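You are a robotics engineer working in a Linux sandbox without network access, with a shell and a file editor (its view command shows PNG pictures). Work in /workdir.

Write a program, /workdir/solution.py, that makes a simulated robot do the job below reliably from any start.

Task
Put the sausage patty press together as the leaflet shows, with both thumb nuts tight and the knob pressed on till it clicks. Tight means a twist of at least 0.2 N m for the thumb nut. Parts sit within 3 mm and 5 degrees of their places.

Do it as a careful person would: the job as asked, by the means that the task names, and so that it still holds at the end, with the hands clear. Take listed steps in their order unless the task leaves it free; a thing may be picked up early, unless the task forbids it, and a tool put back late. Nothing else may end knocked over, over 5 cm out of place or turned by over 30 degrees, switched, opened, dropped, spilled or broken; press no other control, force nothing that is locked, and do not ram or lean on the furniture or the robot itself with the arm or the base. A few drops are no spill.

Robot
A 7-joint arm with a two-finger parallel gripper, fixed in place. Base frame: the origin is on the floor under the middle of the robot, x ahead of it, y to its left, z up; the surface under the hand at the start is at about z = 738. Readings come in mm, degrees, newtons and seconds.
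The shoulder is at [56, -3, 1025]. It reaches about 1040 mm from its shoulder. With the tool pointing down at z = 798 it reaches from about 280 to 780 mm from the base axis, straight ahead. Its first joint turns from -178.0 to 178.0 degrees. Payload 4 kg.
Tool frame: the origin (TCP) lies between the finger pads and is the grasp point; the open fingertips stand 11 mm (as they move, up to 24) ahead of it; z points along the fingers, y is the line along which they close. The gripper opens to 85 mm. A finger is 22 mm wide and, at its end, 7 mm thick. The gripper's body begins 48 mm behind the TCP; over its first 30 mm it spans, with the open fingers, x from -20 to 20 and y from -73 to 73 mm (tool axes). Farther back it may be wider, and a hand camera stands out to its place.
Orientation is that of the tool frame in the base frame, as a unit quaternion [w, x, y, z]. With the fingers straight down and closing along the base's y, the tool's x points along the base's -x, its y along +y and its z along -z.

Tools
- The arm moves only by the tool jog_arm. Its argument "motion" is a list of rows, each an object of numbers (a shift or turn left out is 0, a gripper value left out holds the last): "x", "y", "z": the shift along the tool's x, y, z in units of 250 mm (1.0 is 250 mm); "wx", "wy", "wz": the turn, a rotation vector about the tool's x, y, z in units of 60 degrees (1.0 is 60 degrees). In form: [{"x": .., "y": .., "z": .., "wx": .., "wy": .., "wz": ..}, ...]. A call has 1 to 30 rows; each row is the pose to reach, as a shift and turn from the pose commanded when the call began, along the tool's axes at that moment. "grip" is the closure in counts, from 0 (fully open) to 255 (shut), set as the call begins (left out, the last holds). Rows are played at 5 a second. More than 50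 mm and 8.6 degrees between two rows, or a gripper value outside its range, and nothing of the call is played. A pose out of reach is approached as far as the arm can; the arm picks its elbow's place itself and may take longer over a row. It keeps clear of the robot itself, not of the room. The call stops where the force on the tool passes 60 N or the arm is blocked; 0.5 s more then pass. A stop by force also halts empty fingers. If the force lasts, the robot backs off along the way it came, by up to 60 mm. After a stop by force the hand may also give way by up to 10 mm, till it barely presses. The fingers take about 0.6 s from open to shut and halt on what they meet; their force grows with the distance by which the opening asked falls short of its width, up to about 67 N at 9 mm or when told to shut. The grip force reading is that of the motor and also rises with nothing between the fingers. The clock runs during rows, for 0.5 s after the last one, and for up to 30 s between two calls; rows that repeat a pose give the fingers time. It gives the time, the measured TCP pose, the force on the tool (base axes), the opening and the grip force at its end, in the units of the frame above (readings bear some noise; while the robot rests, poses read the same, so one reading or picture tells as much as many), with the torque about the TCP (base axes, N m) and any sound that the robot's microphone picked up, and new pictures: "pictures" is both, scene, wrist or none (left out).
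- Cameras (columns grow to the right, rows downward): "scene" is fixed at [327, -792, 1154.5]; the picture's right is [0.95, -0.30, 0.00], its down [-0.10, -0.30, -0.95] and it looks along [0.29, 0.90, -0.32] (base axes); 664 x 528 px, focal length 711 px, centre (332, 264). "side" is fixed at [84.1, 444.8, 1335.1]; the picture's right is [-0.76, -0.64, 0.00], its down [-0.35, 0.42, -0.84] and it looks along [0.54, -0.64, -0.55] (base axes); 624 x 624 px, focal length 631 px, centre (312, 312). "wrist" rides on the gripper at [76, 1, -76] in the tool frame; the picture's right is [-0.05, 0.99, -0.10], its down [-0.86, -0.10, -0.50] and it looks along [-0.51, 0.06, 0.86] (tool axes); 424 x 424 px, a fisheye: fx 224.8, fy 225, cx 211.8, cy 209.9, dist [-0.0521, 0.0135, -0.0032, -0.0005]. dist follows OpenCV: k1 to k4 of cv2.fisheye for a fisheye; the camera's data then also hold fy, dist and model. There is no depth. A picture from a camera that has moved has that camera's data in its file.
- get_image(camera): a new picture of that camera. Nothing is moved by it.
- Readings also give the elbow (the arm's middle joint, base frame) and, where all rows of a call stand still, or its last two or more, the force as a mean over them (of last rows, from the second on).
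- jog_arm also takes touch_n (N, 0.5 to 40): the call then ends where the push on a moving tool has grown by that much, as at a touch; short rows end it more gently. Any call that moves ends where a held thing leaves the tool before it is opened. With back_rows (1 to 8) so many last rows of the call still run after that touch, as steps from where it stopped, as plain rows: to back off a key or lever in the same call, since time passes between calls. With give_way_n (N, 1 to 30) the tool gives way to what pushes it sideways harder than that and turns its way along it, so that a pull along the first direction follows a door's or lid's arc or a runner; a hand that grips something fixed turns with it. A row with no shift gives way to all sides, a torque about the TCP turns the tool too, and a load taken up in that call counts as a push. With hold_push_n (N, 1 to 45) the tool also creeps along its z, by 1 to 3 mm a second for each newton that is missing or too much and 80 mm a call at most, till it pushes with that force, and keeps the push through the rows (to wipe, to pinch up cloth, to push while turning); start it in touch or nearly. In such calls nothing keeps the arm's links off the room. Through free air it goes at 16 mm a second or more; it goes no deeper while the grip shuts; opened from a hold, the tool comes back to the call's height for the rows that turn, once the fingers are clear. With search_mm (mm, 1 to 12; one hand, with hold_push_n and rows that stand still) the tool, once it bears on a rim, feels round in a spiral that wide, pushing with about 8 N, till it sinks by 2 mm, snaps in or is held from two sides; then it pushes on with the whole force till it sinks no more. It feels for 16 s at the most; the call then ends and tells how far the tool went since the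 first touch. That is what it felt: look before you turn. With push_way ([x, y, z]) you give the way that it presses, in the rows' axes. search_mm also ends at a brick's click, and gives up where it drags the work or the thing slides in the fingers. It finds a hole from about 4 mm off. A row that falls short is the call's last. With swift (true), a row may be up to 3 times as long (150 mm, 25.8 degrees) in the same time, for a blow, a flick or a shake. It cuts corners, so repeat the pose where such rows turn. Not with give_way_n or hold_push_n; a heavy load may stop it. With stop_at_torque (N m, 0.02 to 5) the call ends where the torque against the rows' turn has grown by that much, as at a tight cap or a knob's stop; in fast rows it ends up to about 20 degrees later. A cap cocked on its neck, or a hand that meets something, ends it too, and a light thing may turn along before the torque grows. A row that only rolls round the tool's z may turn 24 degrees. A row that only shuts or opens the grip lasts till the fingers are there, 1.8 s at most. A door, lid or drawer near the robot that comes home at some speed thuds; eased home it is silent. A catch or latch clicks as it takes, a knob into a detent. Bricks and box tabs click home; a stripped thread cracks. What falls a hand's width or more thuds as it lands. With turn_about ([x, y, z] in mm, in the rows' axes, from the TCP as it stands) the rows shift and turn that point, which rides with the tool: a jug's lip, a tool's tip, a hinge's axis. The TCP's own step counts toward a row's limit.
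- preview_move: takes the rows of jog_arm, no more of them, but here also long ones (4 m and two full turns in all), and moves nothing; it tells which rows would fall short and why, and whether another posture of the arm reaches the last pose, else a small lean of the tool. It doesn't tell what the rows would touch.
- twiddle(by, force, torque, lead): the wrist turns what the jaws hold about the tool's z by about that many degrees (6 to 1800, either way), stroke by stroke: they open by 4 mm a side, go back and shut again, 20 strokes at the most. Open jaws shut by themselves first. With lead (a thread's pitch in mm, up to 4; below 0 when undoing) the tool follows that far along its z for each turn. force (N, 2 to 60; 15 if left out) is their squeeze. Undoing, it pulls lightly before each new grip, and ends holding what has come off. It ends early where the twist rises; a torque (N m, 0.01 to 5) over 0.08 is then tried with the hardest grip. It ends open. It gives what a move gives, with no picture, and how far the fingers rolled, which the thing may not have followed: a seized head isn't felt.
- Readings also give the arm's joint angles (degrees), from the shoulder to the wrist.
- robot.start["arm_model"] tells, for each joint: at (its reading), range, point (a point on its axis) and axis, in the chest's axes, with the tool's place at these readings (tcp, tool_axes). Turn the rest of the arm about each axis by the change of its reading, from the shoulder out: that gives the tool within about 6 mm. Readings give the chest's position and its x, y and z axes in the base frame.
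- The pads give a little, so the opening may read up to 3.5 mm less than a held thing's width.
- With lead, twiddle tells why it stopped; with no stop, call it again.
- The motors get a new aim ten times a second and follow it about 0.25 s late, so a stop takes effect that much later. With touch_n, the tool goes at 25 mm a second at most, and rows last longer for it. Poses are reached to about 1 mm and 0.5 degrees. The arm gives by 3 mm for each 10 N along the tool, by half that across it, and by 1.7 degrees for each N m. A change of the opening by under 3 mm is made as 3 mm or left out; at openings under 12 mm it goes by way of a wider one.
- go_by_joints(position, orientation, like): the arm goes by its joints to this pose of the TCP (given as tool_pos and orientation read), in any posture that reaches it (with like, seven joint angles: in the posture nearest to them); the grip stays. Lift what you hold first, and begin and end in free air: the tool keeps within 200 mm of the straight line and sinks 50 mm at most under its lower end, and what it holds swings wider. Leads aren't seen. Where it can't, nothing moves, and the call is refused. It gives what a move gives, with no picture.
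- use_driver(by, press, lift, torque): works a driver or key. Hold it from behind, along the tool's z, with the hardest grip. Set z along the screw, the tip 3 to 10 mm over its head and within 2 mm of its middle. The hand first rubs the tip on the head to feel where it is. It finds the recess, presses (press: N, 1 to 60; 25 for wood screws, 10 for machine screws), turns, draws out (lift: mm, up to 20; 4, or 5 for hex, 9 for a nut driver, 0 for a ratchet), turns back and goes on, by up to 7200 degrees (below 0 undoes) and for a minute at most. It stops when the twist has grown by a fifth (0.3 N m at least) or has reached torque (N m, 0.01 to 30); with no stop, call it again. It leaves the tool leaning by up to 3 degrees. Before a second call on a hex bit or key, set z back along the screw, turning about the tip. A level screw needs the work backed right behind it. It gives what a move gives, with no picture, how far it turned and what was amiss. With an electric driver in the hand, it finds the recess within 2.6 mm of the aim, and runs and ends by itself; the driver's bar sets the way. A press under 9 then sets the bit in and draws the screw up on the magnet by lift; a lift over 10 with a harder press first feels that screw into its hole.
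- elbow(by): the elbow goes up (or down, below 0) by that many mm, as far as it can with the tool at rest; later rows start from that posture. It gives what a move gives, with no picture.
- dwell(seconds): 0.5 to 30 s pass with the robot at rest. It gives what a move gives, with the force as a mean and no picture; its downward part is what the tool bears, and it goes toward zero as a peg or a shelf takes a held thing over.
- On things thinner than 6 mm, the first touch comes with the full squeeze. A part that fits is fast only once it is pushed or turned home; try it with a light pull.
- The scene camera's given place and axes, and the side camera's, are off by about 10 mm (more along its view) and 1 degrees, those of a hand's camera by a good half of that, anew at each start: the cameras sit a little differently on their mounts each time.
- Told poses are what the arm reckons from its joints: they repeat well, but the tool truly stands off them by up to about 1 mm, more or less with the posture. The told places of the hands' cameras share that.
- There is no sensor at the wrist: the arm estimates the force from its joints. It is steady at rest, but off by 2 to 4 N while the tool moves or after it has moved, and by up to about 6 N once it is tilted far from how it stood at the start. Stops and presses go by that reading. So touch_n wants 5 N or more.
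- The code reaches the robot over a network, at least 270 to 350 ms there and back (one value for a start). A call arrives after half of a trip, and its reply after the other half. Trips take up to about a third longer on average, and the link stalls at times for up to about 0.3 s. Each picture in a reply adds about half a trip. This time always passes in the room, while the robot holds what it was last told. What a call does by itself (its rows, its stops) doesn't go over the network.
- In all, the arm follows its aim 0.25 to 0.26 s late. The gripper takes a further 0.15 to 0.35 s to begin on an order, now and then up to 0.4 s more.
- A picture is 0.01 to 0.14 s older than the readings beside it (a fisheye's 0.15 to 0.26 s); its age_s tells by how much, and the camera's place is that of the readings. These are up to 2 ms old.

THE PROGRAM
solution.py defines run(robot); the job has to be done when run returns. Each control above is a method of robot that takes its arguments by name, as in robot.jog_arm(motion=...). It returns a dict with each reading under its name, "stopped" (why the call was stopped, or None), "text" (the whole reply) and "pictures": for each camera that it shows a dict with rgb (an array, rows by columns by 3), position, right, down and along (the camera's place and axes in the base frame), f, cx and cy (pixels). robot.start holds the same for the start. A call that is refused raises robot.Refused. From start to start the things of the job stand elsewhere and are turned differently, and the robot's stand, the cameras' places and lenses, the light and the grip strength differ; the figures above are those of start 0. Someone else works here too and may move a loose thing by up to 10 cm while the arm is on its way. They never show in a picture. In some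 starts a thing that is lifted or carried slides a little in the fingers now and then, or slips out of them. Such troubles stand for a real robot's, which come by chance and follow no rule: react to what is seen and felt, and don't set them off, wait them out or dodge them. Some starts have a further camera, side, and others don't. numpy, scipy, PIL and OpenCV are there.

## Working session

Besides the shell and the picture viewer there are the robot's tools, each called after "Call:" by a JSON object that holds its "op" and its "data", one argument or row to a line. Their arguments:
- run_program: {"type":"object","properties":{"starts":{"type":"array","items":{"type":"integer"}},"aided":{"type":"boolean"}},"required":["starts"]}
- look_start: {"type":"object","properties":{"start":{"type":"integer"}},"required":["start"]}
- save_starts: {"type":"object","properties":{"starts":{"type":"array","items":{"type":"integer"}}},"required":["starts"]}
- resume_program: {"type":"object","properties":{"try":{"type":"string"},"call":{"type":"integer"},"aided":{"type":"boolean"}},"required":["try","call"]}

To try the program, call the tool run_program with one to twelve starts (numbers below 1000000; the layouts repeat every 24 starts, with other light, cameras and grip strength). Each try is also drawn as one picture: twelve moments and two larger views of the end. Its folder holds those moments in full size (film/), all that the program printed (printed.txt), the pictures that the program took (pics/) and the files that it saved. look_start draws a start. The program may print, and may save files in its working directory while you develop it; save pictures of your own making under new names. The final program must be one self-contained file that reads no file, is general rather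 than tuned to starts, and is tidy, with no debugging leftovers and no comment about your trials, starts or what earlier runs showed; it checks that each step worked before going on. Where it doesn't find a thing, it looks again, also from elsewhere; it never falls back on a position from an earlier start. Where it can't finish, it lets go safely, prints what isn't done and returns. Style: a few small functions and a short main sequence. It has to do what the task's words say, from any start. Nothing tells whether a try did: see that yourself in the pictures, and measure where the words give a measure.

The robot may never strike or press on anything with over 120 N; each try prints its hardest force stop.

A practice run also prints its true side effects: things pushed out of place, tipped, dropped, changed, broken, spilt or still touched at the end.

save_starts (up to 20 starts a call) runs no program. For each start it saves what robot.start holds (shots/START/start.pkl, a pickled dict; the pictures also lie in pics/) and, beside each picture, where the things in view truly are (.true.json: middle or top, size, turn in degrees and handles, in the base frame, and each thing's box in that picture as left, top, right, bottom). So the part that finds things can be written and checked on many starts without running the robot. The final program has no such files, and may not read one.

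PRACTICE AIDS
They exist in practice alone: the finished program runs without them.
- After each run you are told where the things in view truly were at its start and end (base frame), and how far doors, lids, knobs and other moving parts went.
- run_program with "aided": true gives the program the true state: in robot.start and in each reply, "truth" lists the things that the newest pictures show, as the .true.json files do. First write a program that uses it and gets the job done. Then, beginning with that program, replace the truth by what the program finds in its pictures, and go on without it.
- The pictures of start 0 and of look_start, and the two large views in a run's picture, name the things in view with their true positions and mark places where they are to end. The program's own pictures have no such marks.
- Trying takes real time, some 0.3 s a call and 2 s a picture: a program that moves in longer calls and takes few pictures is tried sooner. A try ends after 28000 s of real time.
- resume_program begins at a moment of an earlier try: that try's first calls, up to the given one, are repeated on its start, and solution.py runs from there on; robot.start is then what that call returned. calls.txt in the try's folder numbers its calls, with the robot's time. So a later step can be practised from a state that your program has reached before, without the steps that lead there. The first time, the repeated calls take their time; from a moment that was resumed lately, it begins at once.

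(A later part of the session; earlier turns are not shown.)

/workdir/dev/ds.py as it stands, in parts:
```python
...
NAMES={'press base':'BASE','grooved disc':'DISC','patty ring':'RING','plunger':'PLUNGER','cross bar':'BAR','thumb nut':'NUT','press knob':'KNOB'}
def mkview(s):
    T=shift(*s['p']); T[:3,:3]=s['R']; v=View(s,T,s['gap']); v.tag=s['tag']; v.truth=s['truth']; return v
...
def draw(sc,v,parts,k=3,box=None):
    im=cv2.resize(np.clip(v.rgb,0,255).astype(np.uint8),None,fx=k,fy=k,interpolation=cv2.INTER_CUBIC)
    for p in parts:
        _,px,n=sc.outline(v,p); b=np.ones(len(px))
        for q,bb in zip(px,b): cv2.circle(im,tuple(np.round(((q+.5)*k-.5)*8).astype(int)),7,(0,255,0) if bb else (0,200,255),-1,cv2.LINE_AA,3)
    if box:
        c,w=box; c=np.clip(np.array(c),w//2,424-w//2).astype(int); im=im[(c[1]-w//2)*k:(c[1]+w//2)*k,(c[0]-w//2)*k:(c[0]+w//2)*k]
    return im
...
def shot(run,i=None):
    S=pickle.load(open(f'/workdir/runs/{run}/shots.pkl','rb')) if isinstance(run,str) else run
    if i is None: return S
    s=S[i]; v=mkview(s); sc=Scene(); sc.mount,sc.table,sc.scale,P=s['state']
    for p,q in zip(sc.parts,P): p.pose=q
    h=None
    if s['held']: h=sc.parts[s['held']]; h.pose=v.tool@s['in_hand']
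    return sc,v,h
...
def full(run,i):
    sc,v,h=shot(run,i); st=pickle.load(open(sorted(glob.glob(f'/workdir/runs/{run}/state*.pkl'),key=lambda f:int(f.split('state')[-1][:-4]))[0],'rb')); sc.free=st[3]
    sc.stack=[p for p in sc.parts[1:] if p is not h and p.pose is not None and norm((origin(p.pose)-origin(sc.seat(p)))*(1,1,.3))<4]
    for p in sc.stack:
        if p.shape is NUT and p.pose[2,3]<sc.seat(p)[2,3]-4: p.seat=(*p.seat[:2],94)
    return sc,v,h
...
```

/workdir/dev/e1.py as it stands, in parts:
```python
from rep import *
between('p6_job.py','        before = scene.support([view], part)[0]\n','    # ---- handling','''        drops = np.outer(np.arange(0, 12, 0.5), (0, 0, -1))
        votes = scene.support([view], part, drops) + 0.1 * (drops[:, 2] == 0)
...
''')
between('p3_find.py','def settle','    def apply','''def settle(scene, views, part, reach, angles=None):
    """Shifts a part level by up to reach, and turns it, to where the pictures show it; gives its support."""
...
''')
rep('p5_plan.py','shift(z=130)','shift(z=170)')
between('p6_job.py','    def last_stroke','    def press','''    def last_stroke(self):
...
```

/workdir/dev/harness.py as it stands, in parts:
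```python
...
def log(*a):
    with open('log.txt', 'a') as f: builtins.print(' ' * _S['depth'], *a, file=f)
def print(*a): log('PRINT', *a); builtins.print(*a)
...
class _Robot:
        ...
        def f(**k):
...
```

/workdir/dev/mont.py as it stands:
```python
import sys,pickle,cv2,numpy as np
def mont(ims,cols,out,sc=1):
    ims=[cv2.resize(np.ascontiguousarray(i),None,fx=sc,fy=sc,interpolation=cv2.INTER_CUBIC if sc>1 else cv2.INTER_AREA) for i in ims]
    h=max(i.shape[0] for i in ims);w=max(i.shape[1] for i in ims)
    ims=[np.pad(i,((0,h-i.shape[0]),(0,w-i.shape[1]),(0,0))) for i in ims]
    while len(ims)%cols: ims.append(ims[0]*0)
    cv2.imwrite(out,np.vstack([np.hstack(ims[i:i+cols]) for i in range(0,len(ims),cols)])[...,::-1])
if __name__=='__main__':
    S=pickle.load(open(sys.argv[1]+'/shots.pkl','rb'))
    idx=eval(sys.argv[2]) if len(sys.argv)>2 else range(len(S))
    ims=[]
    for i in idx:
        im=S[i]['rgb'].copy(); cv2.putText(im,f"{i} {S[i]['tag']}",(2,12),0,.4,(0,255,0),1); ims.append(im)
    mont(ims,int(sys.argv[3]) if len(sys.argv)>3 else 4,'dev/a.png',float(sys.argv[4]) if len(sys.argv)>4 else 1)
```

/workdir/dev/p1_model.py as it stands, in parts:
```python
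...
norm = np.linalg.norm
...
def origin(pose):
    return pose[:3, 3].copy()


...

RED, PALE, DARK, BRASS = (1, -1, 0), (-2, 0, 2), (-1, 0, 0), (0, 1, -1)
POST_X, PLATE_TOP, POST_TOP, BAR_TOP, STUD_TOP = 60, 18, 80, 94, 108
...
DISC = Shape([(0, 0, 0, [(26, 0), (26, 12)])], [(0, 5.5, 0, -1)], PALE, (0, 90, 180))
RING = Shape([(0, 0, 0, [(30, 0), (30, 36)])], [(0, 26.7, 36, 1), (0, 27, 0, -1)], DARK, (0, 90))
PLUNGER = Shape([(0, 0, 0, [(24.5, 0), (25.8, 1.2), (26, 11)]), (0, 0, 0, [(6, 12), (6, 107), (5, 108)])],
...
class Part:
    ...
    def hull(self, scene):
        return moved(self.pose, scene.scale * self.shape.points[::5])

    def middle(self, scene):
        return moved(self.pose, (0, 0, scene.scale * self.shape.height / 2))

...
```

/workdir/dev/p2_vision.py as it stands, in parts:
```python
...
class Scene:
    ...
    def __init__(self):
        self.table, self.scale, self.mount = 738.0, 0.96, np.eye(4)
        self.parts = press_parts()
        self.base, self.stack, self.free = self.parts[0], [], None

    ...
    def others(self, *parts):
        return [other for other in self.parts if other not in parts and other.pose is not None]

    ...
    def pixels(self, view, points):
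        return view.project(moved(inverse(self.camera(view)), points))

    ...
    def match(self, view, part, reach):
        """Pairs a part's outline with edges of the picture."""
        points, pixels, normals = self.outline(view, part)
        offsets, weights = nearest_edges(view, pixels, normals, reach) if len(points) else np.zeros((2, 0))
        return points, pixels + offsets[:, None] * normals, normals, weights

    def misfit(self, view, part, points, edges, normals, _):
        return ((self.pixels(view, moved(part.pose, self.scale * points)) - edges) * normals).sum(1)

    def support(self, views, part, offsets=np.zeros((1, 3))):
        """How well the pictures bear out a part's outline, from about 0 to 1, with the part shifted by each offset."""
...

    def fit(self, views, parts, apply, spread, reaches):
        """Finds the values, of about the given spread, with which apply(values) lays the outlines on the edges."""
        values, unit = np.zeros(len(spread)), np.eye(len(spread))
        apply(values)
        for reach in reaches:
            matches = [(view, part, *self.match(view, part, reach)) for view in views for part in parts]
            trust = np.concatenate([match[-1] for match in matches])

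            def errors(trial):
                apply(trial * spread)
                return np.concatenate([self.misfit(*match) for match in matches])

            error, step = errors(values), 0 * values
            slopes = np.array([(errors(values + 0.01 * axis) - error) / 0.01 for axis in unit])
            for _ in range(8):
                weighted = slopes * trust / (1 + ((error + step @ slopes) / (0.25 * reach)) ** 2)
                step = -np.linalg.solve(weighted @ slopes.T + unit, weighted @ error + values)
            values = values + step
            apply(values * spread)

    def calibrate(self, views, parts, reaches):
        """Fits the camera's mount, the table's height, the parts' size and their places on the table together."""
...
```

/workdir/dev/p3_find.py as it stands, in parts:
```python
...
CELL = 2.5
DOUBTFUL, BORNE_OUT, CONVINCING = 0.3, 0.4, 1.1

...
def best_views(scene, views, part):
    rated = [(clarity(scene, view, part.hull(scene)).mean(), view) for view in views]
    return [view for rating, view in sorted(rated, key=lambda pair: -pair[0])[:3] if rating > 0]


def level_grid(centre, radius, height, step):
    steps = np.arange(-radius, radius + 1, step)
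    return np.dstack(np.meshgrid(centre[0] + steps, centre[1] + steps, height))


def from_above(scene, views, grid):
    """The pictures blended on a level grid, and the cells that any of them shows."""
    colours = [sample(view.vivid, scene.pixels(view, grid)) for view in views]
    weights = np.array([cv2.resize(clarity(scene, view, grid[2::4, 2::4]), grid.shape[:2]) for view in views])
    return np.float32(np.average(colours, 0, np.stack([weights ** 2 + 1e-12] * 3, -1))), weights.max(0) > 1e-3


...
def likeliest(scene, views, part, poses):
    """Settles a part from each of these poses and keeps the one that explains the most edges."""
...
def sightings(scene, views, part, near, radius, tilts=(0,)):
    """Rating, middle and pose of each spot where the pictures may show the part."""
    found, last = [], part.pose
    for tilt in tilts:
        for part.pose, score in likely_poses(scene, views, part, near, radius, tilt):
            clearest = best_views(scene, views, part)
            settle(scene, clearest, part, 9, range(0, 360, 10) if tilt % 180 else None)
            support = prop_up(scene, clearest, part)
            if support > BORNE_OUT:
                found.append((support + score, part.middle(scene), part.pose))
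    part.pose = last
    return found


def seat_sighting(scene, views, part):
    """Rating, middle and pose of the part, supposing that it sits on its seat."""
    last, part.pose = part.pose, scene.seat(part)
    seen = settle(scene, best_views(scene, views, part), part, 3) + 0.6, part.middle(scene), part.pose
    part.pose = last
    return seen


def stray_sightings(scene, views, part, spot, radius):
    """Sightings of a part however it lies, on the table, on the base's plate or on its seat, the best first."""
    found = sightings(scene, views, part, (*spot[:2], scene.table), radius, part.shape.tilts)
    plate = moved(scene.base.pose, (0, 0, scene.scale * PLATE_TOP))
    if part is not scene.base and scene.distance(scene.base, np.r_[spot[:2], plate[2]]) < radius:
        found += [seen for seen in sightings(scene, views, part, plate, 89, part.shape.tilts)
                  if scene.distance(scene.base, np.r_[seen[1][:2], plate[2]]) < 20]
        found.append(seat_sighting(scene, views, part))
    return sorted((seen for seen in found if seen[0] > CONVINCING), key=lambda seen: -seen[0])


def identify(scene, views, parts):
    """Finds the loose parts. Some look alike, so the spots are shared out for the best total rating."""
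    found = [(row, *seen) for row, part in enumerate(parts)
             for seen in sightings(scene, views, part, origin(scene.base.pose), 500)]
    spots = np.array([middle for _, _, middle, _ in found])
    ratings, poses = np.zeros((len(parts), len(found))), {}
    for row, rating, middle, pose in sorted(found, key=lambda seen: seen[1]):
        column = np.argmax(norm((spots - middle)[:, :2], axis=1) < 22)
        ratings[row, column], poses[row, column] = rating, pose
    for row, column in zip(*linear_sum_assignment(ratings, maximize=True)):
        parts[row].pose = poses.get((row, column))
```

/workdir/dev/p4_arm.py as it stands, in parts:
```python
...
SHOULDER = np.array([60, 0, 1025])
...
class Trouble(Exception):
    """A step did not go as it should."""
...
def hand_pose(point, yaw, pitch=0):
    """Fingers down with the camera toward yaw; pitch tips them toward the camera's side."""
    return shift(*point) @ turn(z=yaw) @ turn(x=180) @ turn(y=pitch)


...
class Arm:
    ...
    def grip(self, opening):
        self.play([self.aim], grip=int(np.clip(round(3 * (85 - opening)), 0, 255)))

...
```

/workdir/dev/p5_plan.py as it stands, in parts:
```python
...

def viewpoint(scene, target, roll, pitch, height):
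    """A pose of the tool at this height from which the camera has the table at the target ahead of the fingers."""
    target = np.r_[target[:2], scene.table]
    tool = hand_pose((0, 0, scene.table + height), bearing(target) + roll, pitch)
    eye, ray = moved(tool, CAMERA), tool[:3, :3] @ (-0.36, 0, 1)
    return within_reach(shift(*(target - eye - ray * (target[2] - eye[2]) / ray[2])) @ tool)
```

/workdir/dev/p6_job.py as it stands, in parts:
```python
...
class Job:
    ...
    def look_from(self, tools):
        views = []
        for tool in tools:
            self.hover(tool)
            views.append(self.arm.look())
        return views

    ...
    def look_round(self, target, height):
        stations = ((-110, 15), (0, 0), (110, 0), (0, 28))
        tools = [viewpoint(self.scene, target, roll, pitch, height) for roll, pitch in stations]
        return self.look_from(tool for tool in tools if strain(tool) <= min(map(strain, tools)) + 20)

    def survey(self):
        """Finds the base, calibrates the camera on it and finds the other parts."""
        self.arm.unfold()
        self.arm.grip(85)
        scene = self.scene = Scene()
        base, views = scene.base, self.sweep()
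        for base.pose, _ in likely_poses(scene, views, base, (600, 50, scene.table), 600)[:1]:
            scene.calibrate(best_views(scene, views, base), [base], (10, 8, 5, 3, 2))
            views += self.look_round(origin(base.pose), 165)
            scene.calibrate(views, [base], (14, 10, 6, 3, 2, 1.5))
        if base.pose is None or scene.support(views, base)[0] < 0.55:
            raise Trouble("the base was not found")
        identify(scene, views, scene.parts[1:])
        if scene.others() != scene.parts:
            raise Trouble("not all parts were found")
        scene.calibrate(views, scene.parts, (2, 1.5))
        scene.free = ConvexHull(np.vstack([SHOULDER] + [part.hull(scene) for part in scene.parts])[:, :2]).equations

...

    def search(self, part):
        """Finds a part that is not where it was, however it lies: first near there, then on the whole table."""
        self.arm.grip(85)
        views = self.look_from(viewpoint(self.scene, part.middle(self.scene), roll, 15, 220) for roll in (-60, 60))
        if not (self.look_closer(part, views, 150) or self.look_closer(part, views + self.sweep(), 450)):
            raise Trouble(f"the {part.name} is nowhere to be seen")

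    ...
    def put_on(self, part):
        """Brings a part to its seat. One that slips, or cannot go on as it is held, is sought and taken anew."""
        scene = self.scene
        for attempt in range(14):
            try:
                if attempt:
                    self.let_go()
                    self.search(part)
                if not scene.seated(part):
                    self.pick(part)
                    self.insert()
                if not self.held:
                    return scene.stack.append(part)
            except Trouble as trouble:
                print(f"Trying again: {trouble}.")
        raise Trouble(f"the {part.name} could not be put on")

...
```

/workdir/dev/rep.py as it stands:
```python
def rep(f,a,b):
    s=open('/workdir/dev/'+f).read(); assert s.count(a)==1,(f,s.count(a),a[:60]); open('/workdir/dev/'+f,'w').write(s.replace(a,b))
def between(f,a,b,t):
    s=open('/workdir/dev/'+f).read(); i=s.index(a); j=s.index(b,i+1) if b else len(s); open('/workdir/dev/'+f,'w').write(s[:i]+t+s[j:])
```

```bash
cd /workdir/dev; cat > e.py <<'E'
from rep import *
rep('p6_job.py','''        self.arm.grip(85)
        views = self.look_from(viewpoint(self''','''        if not self.held:
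            self.arm.grip(85)
        views = self.look_from(viewpoint(self''')
rep('p6_job.py','''        if scene.others() != scene.parts:
            raise Trouble("not all parts were found")
        scene.calibrate(views, scene.parts, (2, 1.5))
''','''        scene.calibrate(views, scene.others(), (2, 1.5))
        for part in scene.parts:
            if part.pose is None:
                part.pose = base.pose
                self.search(part)
''')
E
python3 e.py; cat > t24.py <<'E'
# ratings of true vs false sightings in the surveys of past runs
from ds import *
import os
from multiprocessing import Pool
def one(run):
    S=shot(run); j=[s['tag'] for s in S].count('survey'); sc=shot(S,j)[0]; V=[mkview(s) for s in S[:j]]
    T={tuple(t['centre']):NAMES[t['name']] for v in V for t in v.truth if t['name'] in NAMES}
    for p in sc.parts[1:]: p.pose=None
    o=[]
    for p in sc.parts[1:6]+sc.parts[7:]:
        C=[np.array(c) for c,n in T.items() if globals()[n] is p.shape]
        F=sightings(sc,V,p,origin(sc.base.pose),500)
        o.append('%.2f/%.2f'%(min(max([r for r,m,_ in F if norm(m-c)<8]+[0]) for c in C),max([r for r,m,_ in F if min(norm((m-c)[:2]) for c in T)>=22]+[0])))
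    return run+' '+' '.join(o)
cv2.setNumThreads(1)
with Pool(2) as P:
    for l in P.imap(one,[r for r in sorted(os.listdir('../runs')) if r[:3] in sys.argv[1:]]): print(l)
E
time OMP_NUM_THREADS=1 python3 t24.py 018 019
```

```text
018_start0 1.95/0.00 1.89/1.41 1.48/0.00 1.95/1.18 1.99/0.00 2.00/1.00
018_start10 1.80/0.00 1.82/1.56 1.29/0.00 1.81/1.10 1.90/0.00 1.90/0.96
018_start14 2.07/0.00 1.85/1.23 1.74/0.00 2.02/0.95 1.79/0.00 1.84/0.00
018_start3 1.97/0.00 1.91/0.00 1.60/0.96 2.06/1.18 2.00/0.00 2.05/1.06
018_start4 1.92/0.00 1.94/1.35 1.52/0.00 1.97/1.04 1.99/0.00 2.02/1.16
018_start6 2.01/1.01 2.01/1.34 1.55/0.97 2.04/1.03 1.82/0.00 1.87/0.00
019_start1 1.71/1.16 1.99/1.64 1.50/0.00 2.02/1.10 1.61/1.47 1.98/1.22
019_start11 2.09/0.89 1.88/1.64 1.23/0.00 2.01/1.11 1.75/0.00 1.96/1.03
019_start12 1.83/0.00 1.81/0.00 1.57/0.00 2.04/1.19 1.63/1.45 1.96/1.17
019_start13 2.07/1.09 1.78/0.94 1.81/0.00 1.99/1.18 1.91/0.00 1.91/0.00
019_start15 1.91/1.35 1.79/1.33 1.38/0.00 2.01/1.29 1.83/1.10 2.01/0.00
019_start16 1.85/0.00 1.90/1.41 1.50/0.00 1.95/1.12 1.93/0.00 1.97/1.01
019_start17 2.04/0.00 1.92/1.40 1.57/0.00 1.96/1.13 1.94/0.00 1.92/0.00
019_start18 2.02/1.66 1.88/1.26 1.32/0.00 2.01/1.25 1.71/0.92 1.92/0.00
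019_start19 1.97/0.84 1.77/0.00 1.57/0.00 1.99/0.79 1.85/0.00 1.96/1.21
019_start7 2.10/0.00 1.67/0.00 1.59/0.00 2.04/1.19 1.93/0.00 1.72/0.00
019_start8 2.06/1.13 1.80/1.36 1.41/0.00 1.95/1.23 1.44/0.00 1.82/1.26
019_start9 2.00/0.00 1.76/1.47 1.62/0.00 1.89/1.09 1.59/0.00 1.82/0.00
real	1m22.221s
user	2m32.560s
sys	0m5.681s
```

```bash
cd /workdir/dev; cat > t25.py <<'E'
from ds import *
ims=[]
for run,k in(('018_start10',2),('019_start1',2),('019_start11',2),('019_start9',2),('019_start18',1),('019_start15',1),('019_start1',5),('019_start12',5)):
    S=shot(run); j=[s['tag'] for s in S].count('survey'); sc=shot(S,j)[0]; V=[mkview(s) for s in S[:j]]
    T={tuple(t['centre']):NAMES[t['name']] for v in V for t in v.truth if t['name'] in NAMES}
    for p in sc.parts[1:]: p.pose=None
    p=sc.parts[k]; F=sightings(sc,V,p,origin(sc.base.pose),500)
    r,m,p.pose=max([f for f in F if min(norm((f[1]-c)[:2]) for c in T)>=22],key=lambda f:f[0]); B=best_views(sc,V,p)
    print(run,p.name,'%.2f'%r,m,'support %.2f'%sc.support(B,p)[0],[round(sc.support([v],p)[0],2).item() for v in B])
    ims.append(draw(sc,B[0],[p],3,(sc.pixels(B[0],m),110)))
mont(ims,4,'a.png',1)
E
python3 t25.py
```

```text
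018_start10 patty ring 1.56 [702.92  67.76 751.74] support 0.48 [0.56, 0.45, 0.32]
019_start1 patty ring 1.64 [ 585.8  -189.66  752.43] support 0.54 [0.67, 0.55, 0.3]
019_start11 patty ring 1.64 [589.46 -99.85 760.01] support 0.55 [0.78, 0.33, 0.52]
019_start9 patty ring 1.47 [ 602.2 -220.6  761.7] support 0.50 [0.75, 0.29, 0.37]
019_start18 grooved disc 1.66 [565.41 -59.88 754.15] support 0.60 [0.69, 0.4, 0.55]
019_start15 grooved disc 1.35 [ 585.94 -288.88  747.94] support 0.52 [0.54, 0.42, 0.45]
019_start1 first thumb nut 1.47 [ 572.63 -364.8   743.23] support 0.58 [0.55, 0.58, 0.36]
019_start12 first thumb nut 1.45 [ 987.19 -405.13  746.98] support 0.58 [0.58]
```

View /workdir/dev/a.png

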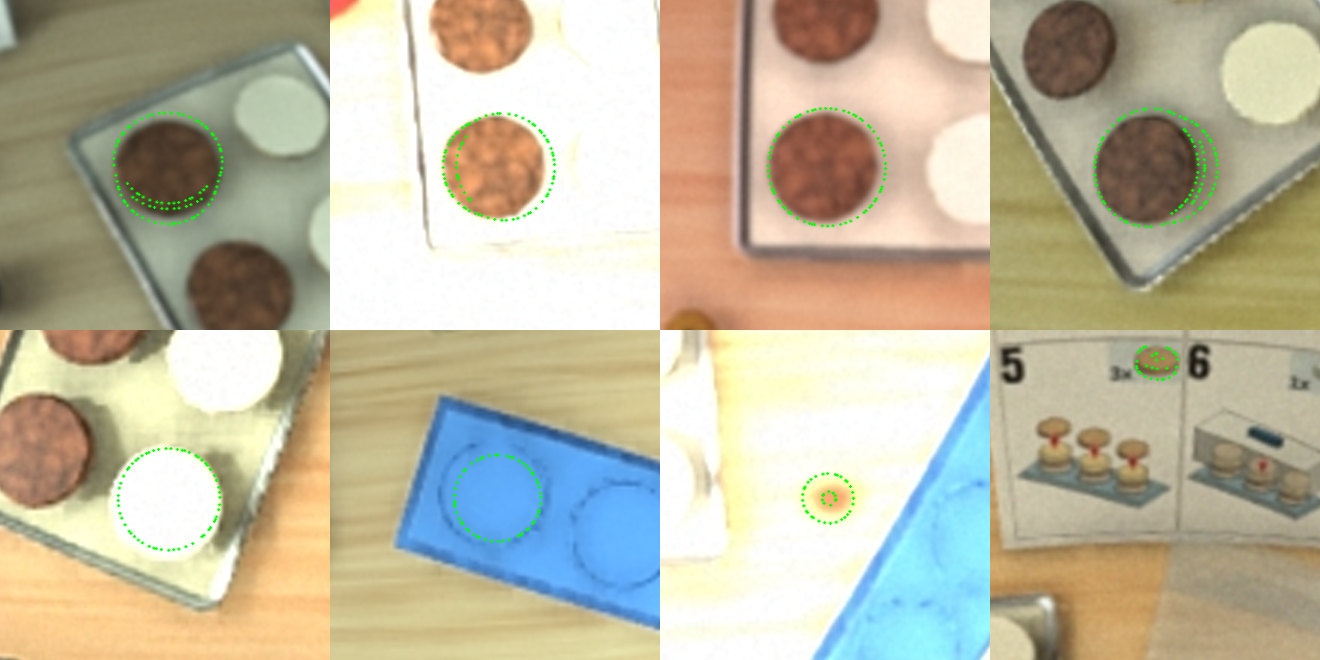

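```bash
cd /workdir/dev; cat > t26.py <<'E'
# size check: support at nominal minus best support at +-10 %
from ds import *
import os
from multiprocessing import Pool
def margin(sc,B,p):
    s,P=sc.scale,p.pose; a=sc.support(B,p)[0]; o=[]
    for k in(.89,1.11):
        sc.scale=s*k; p.pose=P; o.append(sc.support(B,p,level_grid((0,0),4.5,0,1.5).reshape(-1,3)).max())
    sc.scale,p.pose=s,P
    return a-max(o)
def one(run):
    S=shot(run); j=[s['tag'] for s in S].count('survey'); sc=shot(S,j)[0]; V=[mkview(s) for s in S[:j]]
    T={tuple(t['centre']):NAMES[t['name']] for v in V for t in v.truth if t['name'] in NAMES}
    for p in sc.parts[1:]: p.pose=None
    o=[]
    for p in sc.parts[1:6]+sc.parts[7:]:
        C=[np.array(c) for c,n in T.items() if globals()[n] is p.shape]
        for r,m,p.pose in sightings(sc,V,p,origin(sc.base.pose),500):
            k='T' if min(norm(m-c) for c in C)<8 else 'F' if min(norm((m-c)[:2]) for c in T)>=22 and r>1.1 else ''
            if k: o.append((p.name,k,round(margin(sc,best_views(sc,V,p),p),2).item(),round(float(r),2)))
        p.pose=None
    return o
cv2.setNumThreads(1)
with Pool(2) as P: R=sum(P.map(one,[r for r in sorted(os.listdir('../runs')) if r[:3] in sys.argv[1:]]),[])
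for n in dict.fromkeys(x[0] for x in R):
    T=sorted(x[2:] for x in R if x[:2]==(n,'T')); F=sorted((x[2:] for x in R if x[:2]==(n,'F')),reverse=True)
    print(n,'T',len(T),T[:4],'med',T[len(T)//2][0],'\n   F',len(F),F[:8])
E
time OMP_NUM_THREADS=1 python3 t26.py 018 019
```

```text
grooved disc T 18 [(-0.04, 1.83), (0.02, 1.91), (0.03, 1.8), (0.09, 1.95)] med 0.12 
   F 5 [(-0.01, 1.16), (-0.06, 1.35), (-0.06, 1.13), (-0.15, 1.66), (-0.19, 1.63)]
patty ring T 18 [(-0.03, 1.78), (-0.02, 1.76), (-0.01, 1.67), (-0.01, 1.82)] med 0.07 
   F 29 [(0.04, 1.52), (0.02, 1.32), (0.01, 1.55), (0.01, 1.47), (0.01, 1.4), (0.01, 1.25), (-0.0, 1.26), (-0.01, 1.64)]
plunger T 18 [(-0.0, 1.32), (0.02, 1.29), (0.03, 1.23), (0.03, 1.41)] med 0.11 
   F 0 []
cross bar T 18 [(0.16, 1.99), (0.17, 2.01), (0.17, 2.02), (0.18, 1.81)] med 0.2 
   F 22 [(0.06, 1.23), (0.05, 1.18), (0.04, 1.29), (0.04, 1.19), (0.03, 1.19), (0.03, 1.16), (0.03, 1.14), (0.03, 1.12)]
first thumb nut T 36 [(-0.03, 1.61), (-0.02, 1.93), (-0.01, 1.44), (0.01, 1.63)] med 0.05 
   F 4 [(0.07, 1.1), (0.03, 1.45), (-0.02, 1.47), (-0.07, 1.39)]
knob T 18 [(0.02, 1.96), (0.06, 1.82), (0.09, 1.96), (0.09, 1.98)] med 0.17 
   F 9 [(0.01, 1.21), (-0.02, 1.26), (-0.02, 1.17), (-0.02, 1.1), (-0.04, 1.21), (-0.04, 1.11), (-0.06, 1.16), (-0.12, 1.22)]
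real	1m19.483s
user	2m30.706s
sys	0m5.080s
```

```bash
cd /workdir/dev; python3 - <<'E'
from rep import *
between('t26.py','def margin','def one','''def margin(sc,B,p):
    M=[(v,p,*sc.match(v,p,3)) for v in B]
    w=np.concatenate([m[-1] for m in M]); e=np.concatenate([sc.misfit(*m) for m in M])
    return w@(abs(e)<.8)/(w.sum()+5)
''')
E
time OMP_NUM_THREADS=1 python3 t26.py 018 019
```

```text
grooved disc T 18 [(0.6299999952316284, 1.71), (0.6800000071525574, 1.8), (0.7300000190734863, 1.83), (0.7400000095367432, 2.0)] med 0.8199999928474426 
   F 5 [(0.550000011920929, 1.35), (0.4300000071525574, 1.66), (0.4099999964237213, 1.13), (0.38999998569488525, 1.63), (0.3499999940395355, 1.16)]
patty ring T 18 [(0.33000001311302185, 1.67), (0.4000000059604645, 1.78), (0.49000000953674316, 1.9), (0.5, 1.79)] med 0.5899999737739563 
   F 29 [(0.5099999904632568, 1.55), (0.5, 1.52), (0.49000000953674316, 1.56), (0.4699999988079071, 1.6), (0.4699999988079071, 1.31), (0.46000000834465027, 1.34), (0.46000000834465027, 1.32), (0.44999998807907104, 1.64)]
plunger T 18 [(0.5600000023841858, 1.5), (0.6000000238418579, 1.41), (0.6299999952316284, 1.23), (0.6499999761581421, 1.38)] med 0.7099999785423279 
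   F 0 []
cross bar T 18 [(0.8700000047683716, 1.95), (0.8899999856948853, 1.97), (0.8899999856948853, 2.02), (0.9200000166893005, 1.81)] med 0.949999988079071 
   F 22 [(0.7400000095367432, 1.19), (0.7400000095367432, 1.14), (0.7300000190734863, 1.23), (0.7099999785423279, 1.13), (0.699999988079071, 1.19), (0.699999988079071, 1.12), (0.6800000071525574, 1.14), (0.6700000166893005, 1.25)]
first thumb nut T 36 [(0.6899999976158142, 1.61), (0.7699999809265137, 1.44), (0.7900000214576721, 1.75), (0.7900000214576721, 1.79)] med 0.9399999976158142 
   F 4 [(0.5299999713897705, 1.1), (0.5099999904632568, 1.45), (0.5, 1.39), (0.36000001430511475, 1.47)]
knob T 18 [(0.699999988079071, 1.98), (0.7799999713897705, 1.82), (0.8199999928474426, 1.82), (0.8600000143051147, 2.02)] med 0.9200000166893005 
   F 9 [(0.5099999904632568, 1.16), (0.49000000953674316, 1.22), (0.47999998927116394, 1.21), (0.44999998807907104, 1.21), (0.44999998807907104, 1.11), (0.44999998807907104, 1.1), (0.4099999964237213, 1.17), (0.4000000059604645, 1.14)]
real	1m13.505s
user	2m19.590s
sys	0m4.886s
```

```bash
cd /workdir/dev; cat > t27.py <<'E'
from ds import *
import os
R={'patty ring':[],'sausage patty':[]}
for run in sorted(os.listdir('../runs')):
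    if run[:3] not in sys.argv[1:]: continue
    S=shot(run); j=[s['tag'] for s in S].count('survey'); sc=shot(S,j)[0]; V=[mkview(s) for s in S[:j]]
    T={tuple(t['centre']):t['name'] for v in V for t in v.truth if t['name'] in R}
    for c,n in T.items():
        g=level_grid(c,40,sc.table+35*sc.scale,CELL); col,ok=from_above(sc,V,g); r=norm(g[...,:2]-c[:2],axis=2); L=np.log(col+10)
        if ok.all(): R[n].append(L[r<30*sc.scale-2].mean(0)-L[(r>30*sc.scale)&(r<30*sc.scale+8)].mean(0))
for w in((-1,0,0),(-2,1,0),(-3,2,0),(-1,1,0),(-1,0,1),(-2,0,1),(-4,3,0),(-3,3,-1),(-4,4,-1)):
    print(w,*[np.percentile(np.array(R[n])@w,[0,10,50,90,100]) for n in R])
E
python3 t27.py 018 019
```

```text
(-1, 0, 0) [0.58 0.63 0.74 0.94 0.99] [0.05 0.1  0.21 0.36 0.48]
(-2, 1, 0) [0.58 0.65 0.75 0.92 1.08] [-0.13 -0.06  0.02  0.17  0.26]
(-3, 2, 0) [0.58 0.66 0.75 0.91 1.18] [-0.36 -0.28 -0.14  0.    0.06]
(-1, 1, 0) [-0.03 -0.01  0.    0.03  0.09] [-0.26 -0.23 -0.17 -0.13 -0.1 ]
(-1, 0, 1) [-0.02 -0.    0.05  0.12  0.16] [-0.5  -0.43 -0.26 -0.18 -0.1 ]
(-2, 0, 1) [0.64 0.68 0.76 0.98 1.13] [-0.36 -0.15 -0.05  0.07  0.11]
(-4, 3, 0) [0.58 0.65 0.75 0.93 1.27] [-0.59 -0.47 -0.32 -0.17 -0.13]
(-3, 3, -1) [0.52 0.61 0.7  0.84 1.13] [-0.34 -0.21 -0.05  0.11  0.33]
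(-4, 4, -1) [0.52 0.6  0.72 0.85 1.22] [-0.57 -0.41 -0.22 -0.09  0.12]
```

```bash
cd /workdir/dev; cat > e.py <<'E'
from rep import *
rep('p1_model.py','RED, PALE, DARK, BRASS = (1, -1, 0), (-2, 0, 2), (-1, 0, 0), (0, 1, -1)','RED, PALE, STEEL, DARK, BRASS = (1, -1, 0), (-2, 0, 2), (-3, 2, 0), (-1, 0, 0), (0, 1, -1)')
rep('p1_model.py','(0, 27, 0, -1)], DARK,','(0, 27, 0, -1)], STEEL,')
rep('p2_vision.py','''    def fit(self, views''','''    def precision(self, views, part):
        """The share of a part's outline that meets an edge to within a pixel."""
        matches = [(view, part, *self.match(view, part, 3)) for view in views]
        hits = sum(match[-1] @ (abs(self.misfit(*match)) < 0.8) for match in matches)
        return hits / (5 + sum(match[-1].sum() for match in matches))

    def fit(self, views''')
rep('p3_find.py','''                found.append((support + score, part.middle(scene), part.pose))''','''                found.append((score + support + scene.precision(clearest, part), part.middle(scene), part.pose))''')
rep('p3_find.py','0.3, 0.4, 1.1','0.3, 0.4, 1.7')
rep('p3_find.py','part, 3) + 0.6,','part, 3) + 1.2,')
E
python3 e.py
cat > t28.py <<'E'
# ratings in past search episodes (first 2 views, last 3 views)
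from ds import *
import os, itertools
from multiprocessing import Pool
INV={v:k for k,v in NAMES.items()}
def one(run):
    S=shot(run); out=[]
    for tag,g in itertools.groupby(range(len(S)),key=lambda i:S[i]['tag']):
        g=list(g)
        if tag!='search' or S[g[0]-1]['tag']=='draw_nearer': continue
        sc=full(run,g[0])[0]
        if len(sc.stack)==7: continue
        p=sc.parts[len(sc.stack)+1]; name=[k for k,v in NAMES.items() if globals()[v] is p.shape][0]
        T=[t for i in g for t in S[i]['truth'] if t['name']==name and all(norm(o.middle(sc)-t['centre'])>6 for o in sc.others(p))]
        if not T: continue
        c=np.array(T[-1]['centre']); o=f"{run[4:]} v{g[0]} {p.name.split()[-1]} t{T[-1]['tilt']}"
        for idx,spot,rad in((g[:2],p.middle(sc),150),(g[-3:],c,40)):
            F=sightings(sc,[mkview(S[i]) for i in idx],p,(*spot[:2],sc.table),rad,p.shape.tilts)
            t=max([(r,np.degrees(np.arccos(np.clip(P[2,2],-1,1)))) for r,m,P in F if norm(m-c)<25]+[(0,0)])
            o+=' | %.2f t%.0f F %.2f'%(*t,max([r for r,m,_ in F if norm(m-c)>=25]+[0]))
        out.append(o)
    return out
cv2.setNumThreads(1)
with Pool(2) as P:
    for l in P.imap(one,[r for r in sorted(os.listdir('../runs')) if r[:3] in sys.argv[1:]]):
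        if l: print(*l,sep='\n')
E
export OMP_NUM_THREADS=1; time python3 t28.py 017 018 019; python3 t24.py 018 019
```

```text
start0 v13 ring t0 | 2.39 t0 F 1.46 | 2.42 t0 F 0.00
start0 v30 disc t0 | 0.00 t0 F 0.00 | 0.00 t0 F 0.00
start0 v38 disc t0 | 0.00 t0 F 1.89 | 0.00 t0 F 0.00
start4 v35 nut t180 | 2.81 t0 F 0.00 | 2.70 t180 F 0.00
start4 v42 nut t180 | 2.82 t0 F 0.00 | 2.65 t180 F 0.00
start4 v49 nut t90 | 2.25 t90 F 1.43 | 2.16 t90 F 0.00
start4 v57 nut t90 | 1.80 t180 F 0.00 | 2.09 t90 F 0.00
start4 v64 nut t90 | 1.80 t90 F 0.00 | 1.94 t90 F 0.00
start4 v76 nut t90 | 1.78 t180 F 0.00 | 2.09 t90 F 0.00
start4 v83 nut t90 | 1.72 t180 F 0.00 | 2.03 t90 F 0.00
start4 v90 nut t90 | 1.57 t0 F 0.00 | 2.07 t90 F 0.00
start4 v97 nut t90 | 1.59 t180 F 0.00 | 2.00 t90 F 0.00
start4 v104 nut t90 | 1.91 t90 F 0.00 | 1.97 t90 F 0.00
start5 v15 ring t0 | 2.54 t0 F 1.91 | 2.81 t0 F 0.00
start6 v13 ring t0 | 2.45 t0 F 0.00 | 2.60 t0 F 0.00
start0 v11 disc t0 | 2.90 t0 F 1.74 | 2.89 t0 F 0.00
start10 v38 bar t0 | 3.01 t0 F 0.00 | 3.02 t0 F 0.00
start10 v59 nut t0 | 0.00 t0 F 2.91 | 0.00 t0 F 0.00
start3 v13 disc t0 | 2.92 t0 F 1.91 | 2.62 t0 F 0.00
start3 v22 disc t0 | 2.94 t0 F 1.72 | 2.72 t0 F 0.00
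start4 v35 nut t0 | 2.87 t0 F 0.00 | 2.98 t0 F 0.00
start6 v29 bar t0 | 2.97 t0 F 0.00 | 2.93 t0 F 0.00
start6 v44 nut t90 | 1.96 t90 F 0.00 | 1.87 t90 F 0.00
start6 v52 nut t0 | 2.84 t0 F 1.28 | 2.90 t0 F 0.00
start1 v10 disc t0 | 0.00 t0 F 1.83 | 2.67 t0 F 0.00
start1 v25 disc t0 | 2.22 t0 F 2.12 | 2.45 t0 F 0.00
start1 v65 disc t0 | 2.41 t0 F 1.68 | 2.56 t0 F 0.00
start1 v73 disc t0 | 2.42 t0 F 0.00 | 2.54 t0 F 0.00
start11 v17 ring t0 | 2.34 t0 F 1.53 | 2.70 t0 F 0.00
start12 v35 nut t0 | 2.79 t0 F 0.00 | 2.99 t0 F 0.00
start13 v11 disc t180 | 2.76 t180 F 1.63 | 3.05 t0 F 0.00
start13 v19 disc t90 | 2.63 t90 F 0.00 | 2.61 t90 F 0.00
start13 v27 disc t180 | 0.00 t0 F 0.00 | 3.01 t180 F 0.00
start13 v50 disc t90 | 2.65 t90 F 0.00 | 2.61 t90 F 0.00
start13 v59 disc t0 | 2.90 t0 F 1.72 | 2.80 t0 F 0.00
start13 v79 plunger t102 | 1.70 t102 F 0.00 | 1.90 t102 F 0.00
start13 v88 plunger t0 | 2.51 t0 F 0.00 | 2.34 t0 F 0.00
start13 v101 bar t0 | 2.95 t0 F 0.00 | 2.99 t0 F 0.00
start15 v17 ring t0 | 2.31 t0 F 0.00 | 2.75 t0 F 0.00
start16 v23 plunger t0 | 2.04 t0 F 1.51 | 2.12 t0 F 0.00
start16 v32 plunger t0 | 2.15 t0 F 0.00 | 2.30 t0 F 0.00
start16 v52 nut t0 | 2.98 t0 F 1.24 | 3.02 t0 F 0.00
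start18 v20 ring t0 | 2.71 t0 F 0.00 | 2.85 t0 F 0.00
start19 v17 ring t0 | 2.35 t0 F 0.00 | 2.64 t0 F 0.00
start8 v41 nut t0 | 0.00 t0 F 1.93 | 2.83 t0 F 0.00
018_start0 2.75/0.00 2.46/0.00 2.23/0.00 2.91/1.84 2.93/0.00 2.97/1.49
018_start10 2.48/0.00 2.34/0.00 1.97/0.00 2.73/1.76 2.85/0.00 2.78/1.34
018_start14 2.95/0.00 2.39/0.00 2.47/0.00 2.95/1.45 2.59/0.00 2.78/0.00
018_start3 2.80/0.00 2.65/0.00 2.29/1.34 3.04/1.71 2.92/0.00 3.00/1.48
018_start4 2.77/0.00 2.80/0.00 2.18/0.00 2.86/1.75 2.93/0.00 2.87/1.66
018_start6 2.82/1.27 2.53/0.00 2.28/1.56 2.98/1.65 2.76/0.00 2.80/0.00
019_start1 2.34/1.50 2.62/0.00 2.06/0.00 2.91/1.49 2.30/1.89 2.67/1.71
019_start11 2.92/1.30 2.47/1.75 1.87/0.00 2.97/1.69 2.53/0.00 2.88/1.49
019_start12 2.56/0.00 2.50/0.00 2.28/0.00 2.97/1.94 2.44/1.96 2.91/1.58
019_start13 2.91/1.58 2.18/1.67 2.54/0.00 2.98/1.80 2.80/0.00 2.84/0.00
019_start15 2.63/1.91 2.29/0.00 2.04/0.00 3.00/1.91 2.79/1.63 2.98/0.00
019_start16 2.69/0.00 2.39/0.00 2.25/0.00 2.89/1.71 2.85/0.00 2.94/1.55
019_start17 2.91/0.00 2.51/1.32 2.29/0.00 2.90/1.84 2.87/0.00 2.83/0.00
019_start18 2.86/2.09 2.60/0.00 2.04/0.00 3.00/1.83 2.62/1.42 2.82/0.00
019_start19 2.78/1.29 2.43/0.00 2.30/0.00 2.94/1.44 2.78/0.00 2.86/1.69
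019_start7 2.84/0.00 2.00/0.00 2.27/0.00 2.99/1.89 2.89/0.00 2.64/0.00
019_start8 2.83/1.54 2.37/0.00 2.01/0.00 2.82/1.95 2.21/0.00 2.64/1.66
019_start9 2.74/0.00 2.45/1.25 2.27/0.00 2.86/1.75 2.51/0.00 2.60/0.00
real	0m58.406s
user	1m53.279s
sys	0m1.870s
```

```bash
cd /workdir/dev; cat > e.py <<'E'
from rep import *
rep('p3_find.py','    return sorted((seen for seen in found if seen[0] > CONVINCING), key=lambda seen: -seen[0])','    return sorted(found, key=lambda seen: -seen[0])')
rep('p3_find.py','origin(scene.base.pose), 500)]','origin(scene.base.pose), 500) if seen[0] > CONVINCING]')
rep('p2_vision.py','self.parts[0], [], None','self.parts[0], [], []')
between('p5_plan.py','def viewpoint','    tool = hand_pose((0, 0, scene.table','''def viewpoint(scene, target, roll, pitch, height):
    """A pose of the tool, at this height over the free table, from which the camera looks toward the target."""
    target = np.r_[target[:2], scene.table]
    for line in scene.free:
        target[:2] -= line[:2] * max(line @ (*target[:2], 1) - 20, 0)
''')
between('p6_job.py','        for part in scene.parts:\n            if part.pose is None','    def search(self','''        points = np.vstack([SHOULDER] + [part.hull(scene) for part in scene.others()])
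        scene.free = ConvexHull(points[:, :2]).equations
        for part in scene.parts:
            if part.pose is None:
                part.pose = base.pose
                self.search(part)

    def look_closer(self, part, views, radius):
        """Goes to the two best sightings round the part's last place; gives whether it was found at one of them."""
        scene = self.scene
        spots = [middle for _, middle, _ in stray_sightings(scene, views, part, part.middle(scene), radius)]
        for spot in spots[:1] + [spot for spot in spots if norm(spot - spots[0]) > 40][:1]:
            close = self.look_round(spot, 120)
            poses = [pose for rating, _, pose in stray_sightings(scene, close, part, spot, 40) if rating > CONVINCING]
            if poses:
                likeliest(scene, close, part, poses)
                return True
        return False

''')
E
python3 e.py && ./build.sh harness.py
```

```text
1190 ../solution.py
```

Call:
{"op": "run_program", "data": {
  "starts": [20,21,22,23,2,5],
  "aided": true
}}

```text
start 20: the program ran to its end; ended at 878 s after 304 calls; force stops 0; side effects: none; picture: runs/025_start20/film.png
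truly, at the start (base frame, mm): press base middle [538.0, 133.0, 785.0], turned 149.0 degrees; grooved disc middle [746.0, 261.0, 738.0], turned 31.0 degrees; patty ring middle [732.0, -110.0, 749.0], turned 176.0 degrees; plunger middle [646.0, 303.0, 785.0], turned 15.0 degrees; cross bar middle [737.0, 91.0, 738.0], turned -108.0 degrees; thumb nut middle [568.0, 241.0, 739.0], turned 175.0 degrees; thumb nut middle [545.0, 14.0, 739.0], turned 38.0 degrees; press knob middle [655.0, -77.0, 749.0], turned -119.0 degrees
truly, at the end (base frame, mm): press base middle [540.0, 135.0, 785.0], turned 147.0 degrees; grooved disc middle [541.0, 134.0, 756.0], turned 14.0 degrees; patty ring middle [541.0, 135.0, 767.0], turned -157.0 degrees; plunger middle [541.0, 136.0, 816.0], turned 4.0 degrees; cross bar middle [540.0, 135.0, 818.0], turned 147.0 degrees; thumb nut middle [490.0, 167.0, 833.0], turned -130.0 degrees; thumb nut middle [590.0, 102.0, 833.0], turned -118.0 degrees; press knob middle [541.0, 136.0, 876.0], turned -106.0 degrees; sausage patty middle [551.0, -223.0, 742.0], turned -156.0 degrees
Trying again: the plunger is not between the fingers.
Trying again: the held thing left the tool.
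The press is put together: both nuts are tight and the knob has clicked.

start 21: the program ran to its end; ended at 963 s after 344 calls; force stops 0; side effects: none; picture: runs/025_start21/film.png
truly, at the start (base frame, mm): press base middle [442.0, 368.0, 787.0], turned -97.0 degrees; grooved disc middle [581.0, 68.0, 739.0], turned 70.0 degrees; patty ring middle [649.0, 263.0, 751.0], turned 115.0 degrees; plunger middle [767.0, 244.0, 787.0], turned -175.0 degrees; cross bar middle [672.0, 413.0, 740.0], turned 51.0 degrees; thumb nut middle [641.0, 196.0, 741.0], turned 119.0 degrees; thumb nut middle [621.0, 140.0, 741.0], turned -41.0 degrees; press knob middle [533.0, 219.0, 750.0], turned 29.0 degrees; biscuit bottom middle [562.0, -135.0, 744.0], turned 161.0 degrees; sausage patty middle [588.0, -61.0, 743.0], turned -174.0 degrees; biscuit bottom middle [637.0, -162.0, 744.0], turned -129.0 degrees; small sheet pan middle [650.0, -124.0, 737.0], turned -109.0 degrees; sausage patty middle [663.0, -87.0, 743.0], turned -104.0 degrees; biscuit bottom middle [712.0, -188.0, 744.0], turned -59.0 degrees; sausage patty middle [738.0, -113.0, 743.0], turned -34.0 degrees; freezer tray middle [578.0, -390.0, 740.0], turned -83.0 degrees
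truly, at the end (base frame, mm): press base middle [441.0, 369.0, 787.0], turned -97.0 degrees; grooved disc middle [441.0, 369.0, 757.0], turned 2.0 degrees; patty ring middle [442.0, 369.0, 769.0], turned 109.0 degrees; plunger middle [442.0, 370.0, 818.0], turned -137.0 degrees; cross bar middle [441.0, 369.0, 820.0], turned 83.0 degrees; thumb nut middle [449.0, 428.0, 835.0], turned -62.0 degrees; thumb nut middle [434.0, 309.0, 835.0], turned 93.0 degrees; press knob middle [442.0, 370.0, 877.0], turned 29.0 degrees
Trying again: the held thing left the tool.
The press is put together: both nuts are tight and the knob has clicked.

start 22: the program ran to its end; ended at 1229 s after 460 calls; force stops 0; side effects: none; picture: runs/025_start22/film.png
truly, at the start (base frame, mm): press base middle [520.0, 100.0, 790.0], turned 113.0 degrees; grooved disc middle [506.0, 387.0, 743.0], turned -99.0 degrees; patty ring middle [710.0, 23.0, 754.0], turned 54.0 degrees; plunger middle [729.0, 381.0, 790.0], turned 39.0 degrees; cross bar middle [717.0, 178.0, 743.0], turned -82.0 degrees; thumb nut middle [773.0, 37.0, 744.0], turned -31.0 degrees; thumb nut middle [783.0, 117.0, 744.0], turned 172.0 degrees; press knob middle [527.0, 304.0, 754.0], turned 158.0 degrees; sausage patty middle [606.0, -110.0, 747.0], turned -156.0 degrees; biscuit bottom middle [605.0, -185.0, 748.0], turned 179.0 degrees; sausage patty middle [686.0, -111.0, 747.0], turned -86.0 degrees; small sheet pan middle [685.0, -148.0, 740.0], turned -91.0 degrees; biscuit bottom middle [685.0, -186.0, 748.0], turned -111.0 degrees; sausage patty middle [766.0, -112.0, 747.0], turned -16.0 degrees; biscuit bottom middle [765.0, -187.0, 748.0], turned -41.0 degrees
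truly, at the end (base frame, mm): press base middle [519.0, 99.0, 790.0], turned 113.0 degrees; grooved disc middle [519.0, 99.0, 761.0], turned -76.0 degrees; patty ring middle [519.0, 99.0, 772.0], turned 1.0 degrees; plunger middle [520.0, 100.0, 821.0], turned 22.0 degrees; cross bar middle [520.0, 99.0, 823.0], turned 113.0 degrees; thumb nut middle [543.0, 44.0, 838.0], turned 147.0 degrees; thumb nut middle [496.0, 154.0, 838.0], turned 129.0 degrees; press knob middle [520.0, 100.0, 881.0], turned 136.0 degrees; sausage patty middle [606.0, -110.0, 747.0], turned -156.0 degrees; sausage patty middle [686.0, -111.0, 747.0], turned -86.0 degrees; biscuit bottom middle [605.0, -185.0, 748.0], turned 179.0 degrees; small sheet pan middle [685.0, -148.0, 740.0], turned -91.0 degrees
Trying again: the held thing left the tool.
Trying again: the plunger does not go onto its seat.
Trying again: the held thing left the tool.
The press is put together: both nuts are tight and the knob has clicked.

start 23: the program ran to its end; ended at 1504 s after 612 calls; force stops 0; side effects: none; picture: runs/025_start23/film.png
truly, at the start (base frame, mm): press base middle [523.0, 157.0, 801.0], turned 59.0 degrees; grooved disc middle [483.0, 24.0, 755.0], turned -108.0 degrees; patty ring middle [673.0, 284.0, 766.0], turned 1.0 degrees; plunger middle [472.0, 329.0, 801.0], turned 66.0 degrees; cross bar middle [736.0, 110.0, 756.0], turned 71.0 degrees; thumb nut middle [546.0, 376.0, 757.0], turned 113.0 degrees; thumb nut middle [544.0, -25.0, 757.0], turned 42.0 degrees; press knob middle [663.0, -48.0, 766.0], turned -87.0 degrees; biscuit bottom middle [623.0, -215.0, 760.0], turned -174.0 degrees; freezer tray middle [594.0, -418.0, 756.0], turned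 -124.0 degrees; sausage patty middle [615.0, -137.0, 760.0], turned -149.0 degrees; biscuit bottom middle [700.0, -206.0, 760.0], turned -104.0 degrees; small sheet pan middle [695.0, -167.0, 753.0], turned -84.0 degrees; sausage patty middle [691.0, -129.0, 760.0], turned -79.0 degrees; tray cover middle [761.0, -421.0, 794.0], turned -104.0 degrees; biscuit bottom middle [776.0, -198.0, 760.0], turned -34.0 degrees
truly, at the end (base frame, mm): press base middle [523.0, 157.0, 801.0], turned 59.0 degrees; grooved disc middle [523.0, 158.0, 772.0], turned -144.0 degrees; patty ring middle [524.0, 158.0, 784.0], turned 0.0 degrees; plunger middle [523.0, 158.0, 831.0], turned 47.0 degrees; cross bar middle [523.0, 158.0, 833.0], turned 59.0 degrees; thumb nut middle [552.0, 207.0, 847.0], turned -58.0 degrees; thumb nut middle [493.0, 107.0, 847.0], turned 79.0 degrees; press knob middle [523.0, 158.0, 888.0], turned 167.0 degrees; sausage patty middle [616.0, -138.0, 760.0], turned -149.0 degrees; sausage patty middle [691.0, -129.0, 760.0], turned -79.0 degrees
Trying again: the held thing left the tool.
Trying again: the held thing left the tool.
Trying again: the held thing left the tool.
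Trying again: the held thing left the tool.
The press is put together: both nuts are tight and the knob has clicked.

start 2: the program ran to its end; ended at 872 s after 319 calls; force stops 0; side effects: none; picture: runs/025_start2/film.png
truly, at the start (base frame, mm): press base middle [610.0, 183.0, 794.0], turned 8.0 degrees; grooved disc middle [804.0, 323.0, 749.0], turned -54.0 degrees; patty ring middle [577.0, 14.0, 760.0], turned 128.0 degrees; plunger middle [691.0, 373.0, 794.0], turned -56.0 degrees; cross bar middle [732.0, 50.0, 749.0], turned -37.0 degrees; thumb nut middle [604.0, 348.0, 750.0], turned -88.0 degrees; thumb nut middle [471.0, -6.0, 750.0], turned -131.0 degrees; press knob middle [480.0, 285.0, 759.0], turned -150.0 degrees; sausage patty middle [643.0, -110.0, 752.0], turned -156.0 degrees; biscuit bottom middle [641.0, -185.0, 753.0], turned 179.0 degrees; sausage patty middle [721.0, -111.0, 752.0], turned -86.0 degrees; biscuit bottom middle [720.0, -186.0, 753.0], turned -111.0 degrees; small sheet pan middle [721.0, -148.0, 746.0], turned -91.0 degrees
truly, at the end (base frame, mm): press base middle [610.0, 183.0, 794.0], turned 9.0 degrees; grooved disc middle [610.0, 183.0, 766.0], turned 25.0 degrees; patty ring middle [610.0, 183.0, 777.0], turned 91.0 degrees; plunger middle [611.0, 184.0, 823.0], turned -61.0 degrees; cross bar middle [610.0, 183.0, 825.0], turned 9.0 degrees; thumb nut middle [666.0, 192.0, 840.0], turned -102.0 degrees; thumb nut middle [553.0, 174.0, 840.0], turned 66.0 degrees; press knob middle [611.0, 184.0, 880.0], turned -96.0 degrees; sausage patty middle [643.0, -110.0, 752.0], turned -156.0 degrees; sausage patty middle [721.0, -111.0, 752.0], turned -86.0 degrees; biscuit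 bottom middle [641.0, -185.0, 753.0], turned 179.0 degrees
The press is put together: both nuts are tight and the knob has clicked.

start 5: the program ran to its end; ended at 830 s after 275 calls; force stops 0; side effects: none; picture: runs/025_start5/film.png
truly, at the start (base frame, mm): press base middle [528.0, 304.0, 790.0], turned 167.0 degrees; grooved disc middle [544.0, 121.0, 744.0], turned 46.0 degrees; patty ring middle [535.0, 52.0, 755.0], turned 157.0 degrees; plunger middle [579.0, 459.0, 790.0], turned 13.0 degrees; cross bar middle [660.0, 362.0, 744.0], turned -88.0 degrees; thumb nut middle [760.0, -27.0, 745.0], turned -126.0 degrees; thumb nut middle [654.0, 221.0, 745.0], turned 175.0 degrees; press knob middle [665.0, 92.0, 755.0], turned -54.0 degrees; sausage patty middle [588.0, -73.0, 747.0], turned -169.0 degrees; biscuit bottom middle [568.0, -148.0, 748.0], turned 166.0 degrees; sausage patty middle [662.0, -92.0, 747.0], turned -99.0 degrees
truly, at the end (base frame, mm): press base middle [529.0, 304.0, 790.0], turned 167.0 degrees; grooved disc middle [529.0, 304.0, 761.0], turned 3.0 degrees; patty ring middle [529.0, 304.0, 773.0], turned -172.0 degrees; plunger middle [530.0, 304.0, 821.0], turned -15.0 degrees; cross bar middle [529.0, 304.0, 823.0], turned 167.0 degrees; thumb nut middle [471.0, 317.0, 837.0], turned 77.0 degrees; thumb nut middle [586.0, 290.0, 837.0], turned 57.0 degrees; press knob middle [530.0, 304.0, 879.0], turned -36.0 degrees; sausage patty middle [588.0, -73.0, 747.0], turned -169.0 degrees
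The press is put together: both nuts are tight and the knob has clicked.
```

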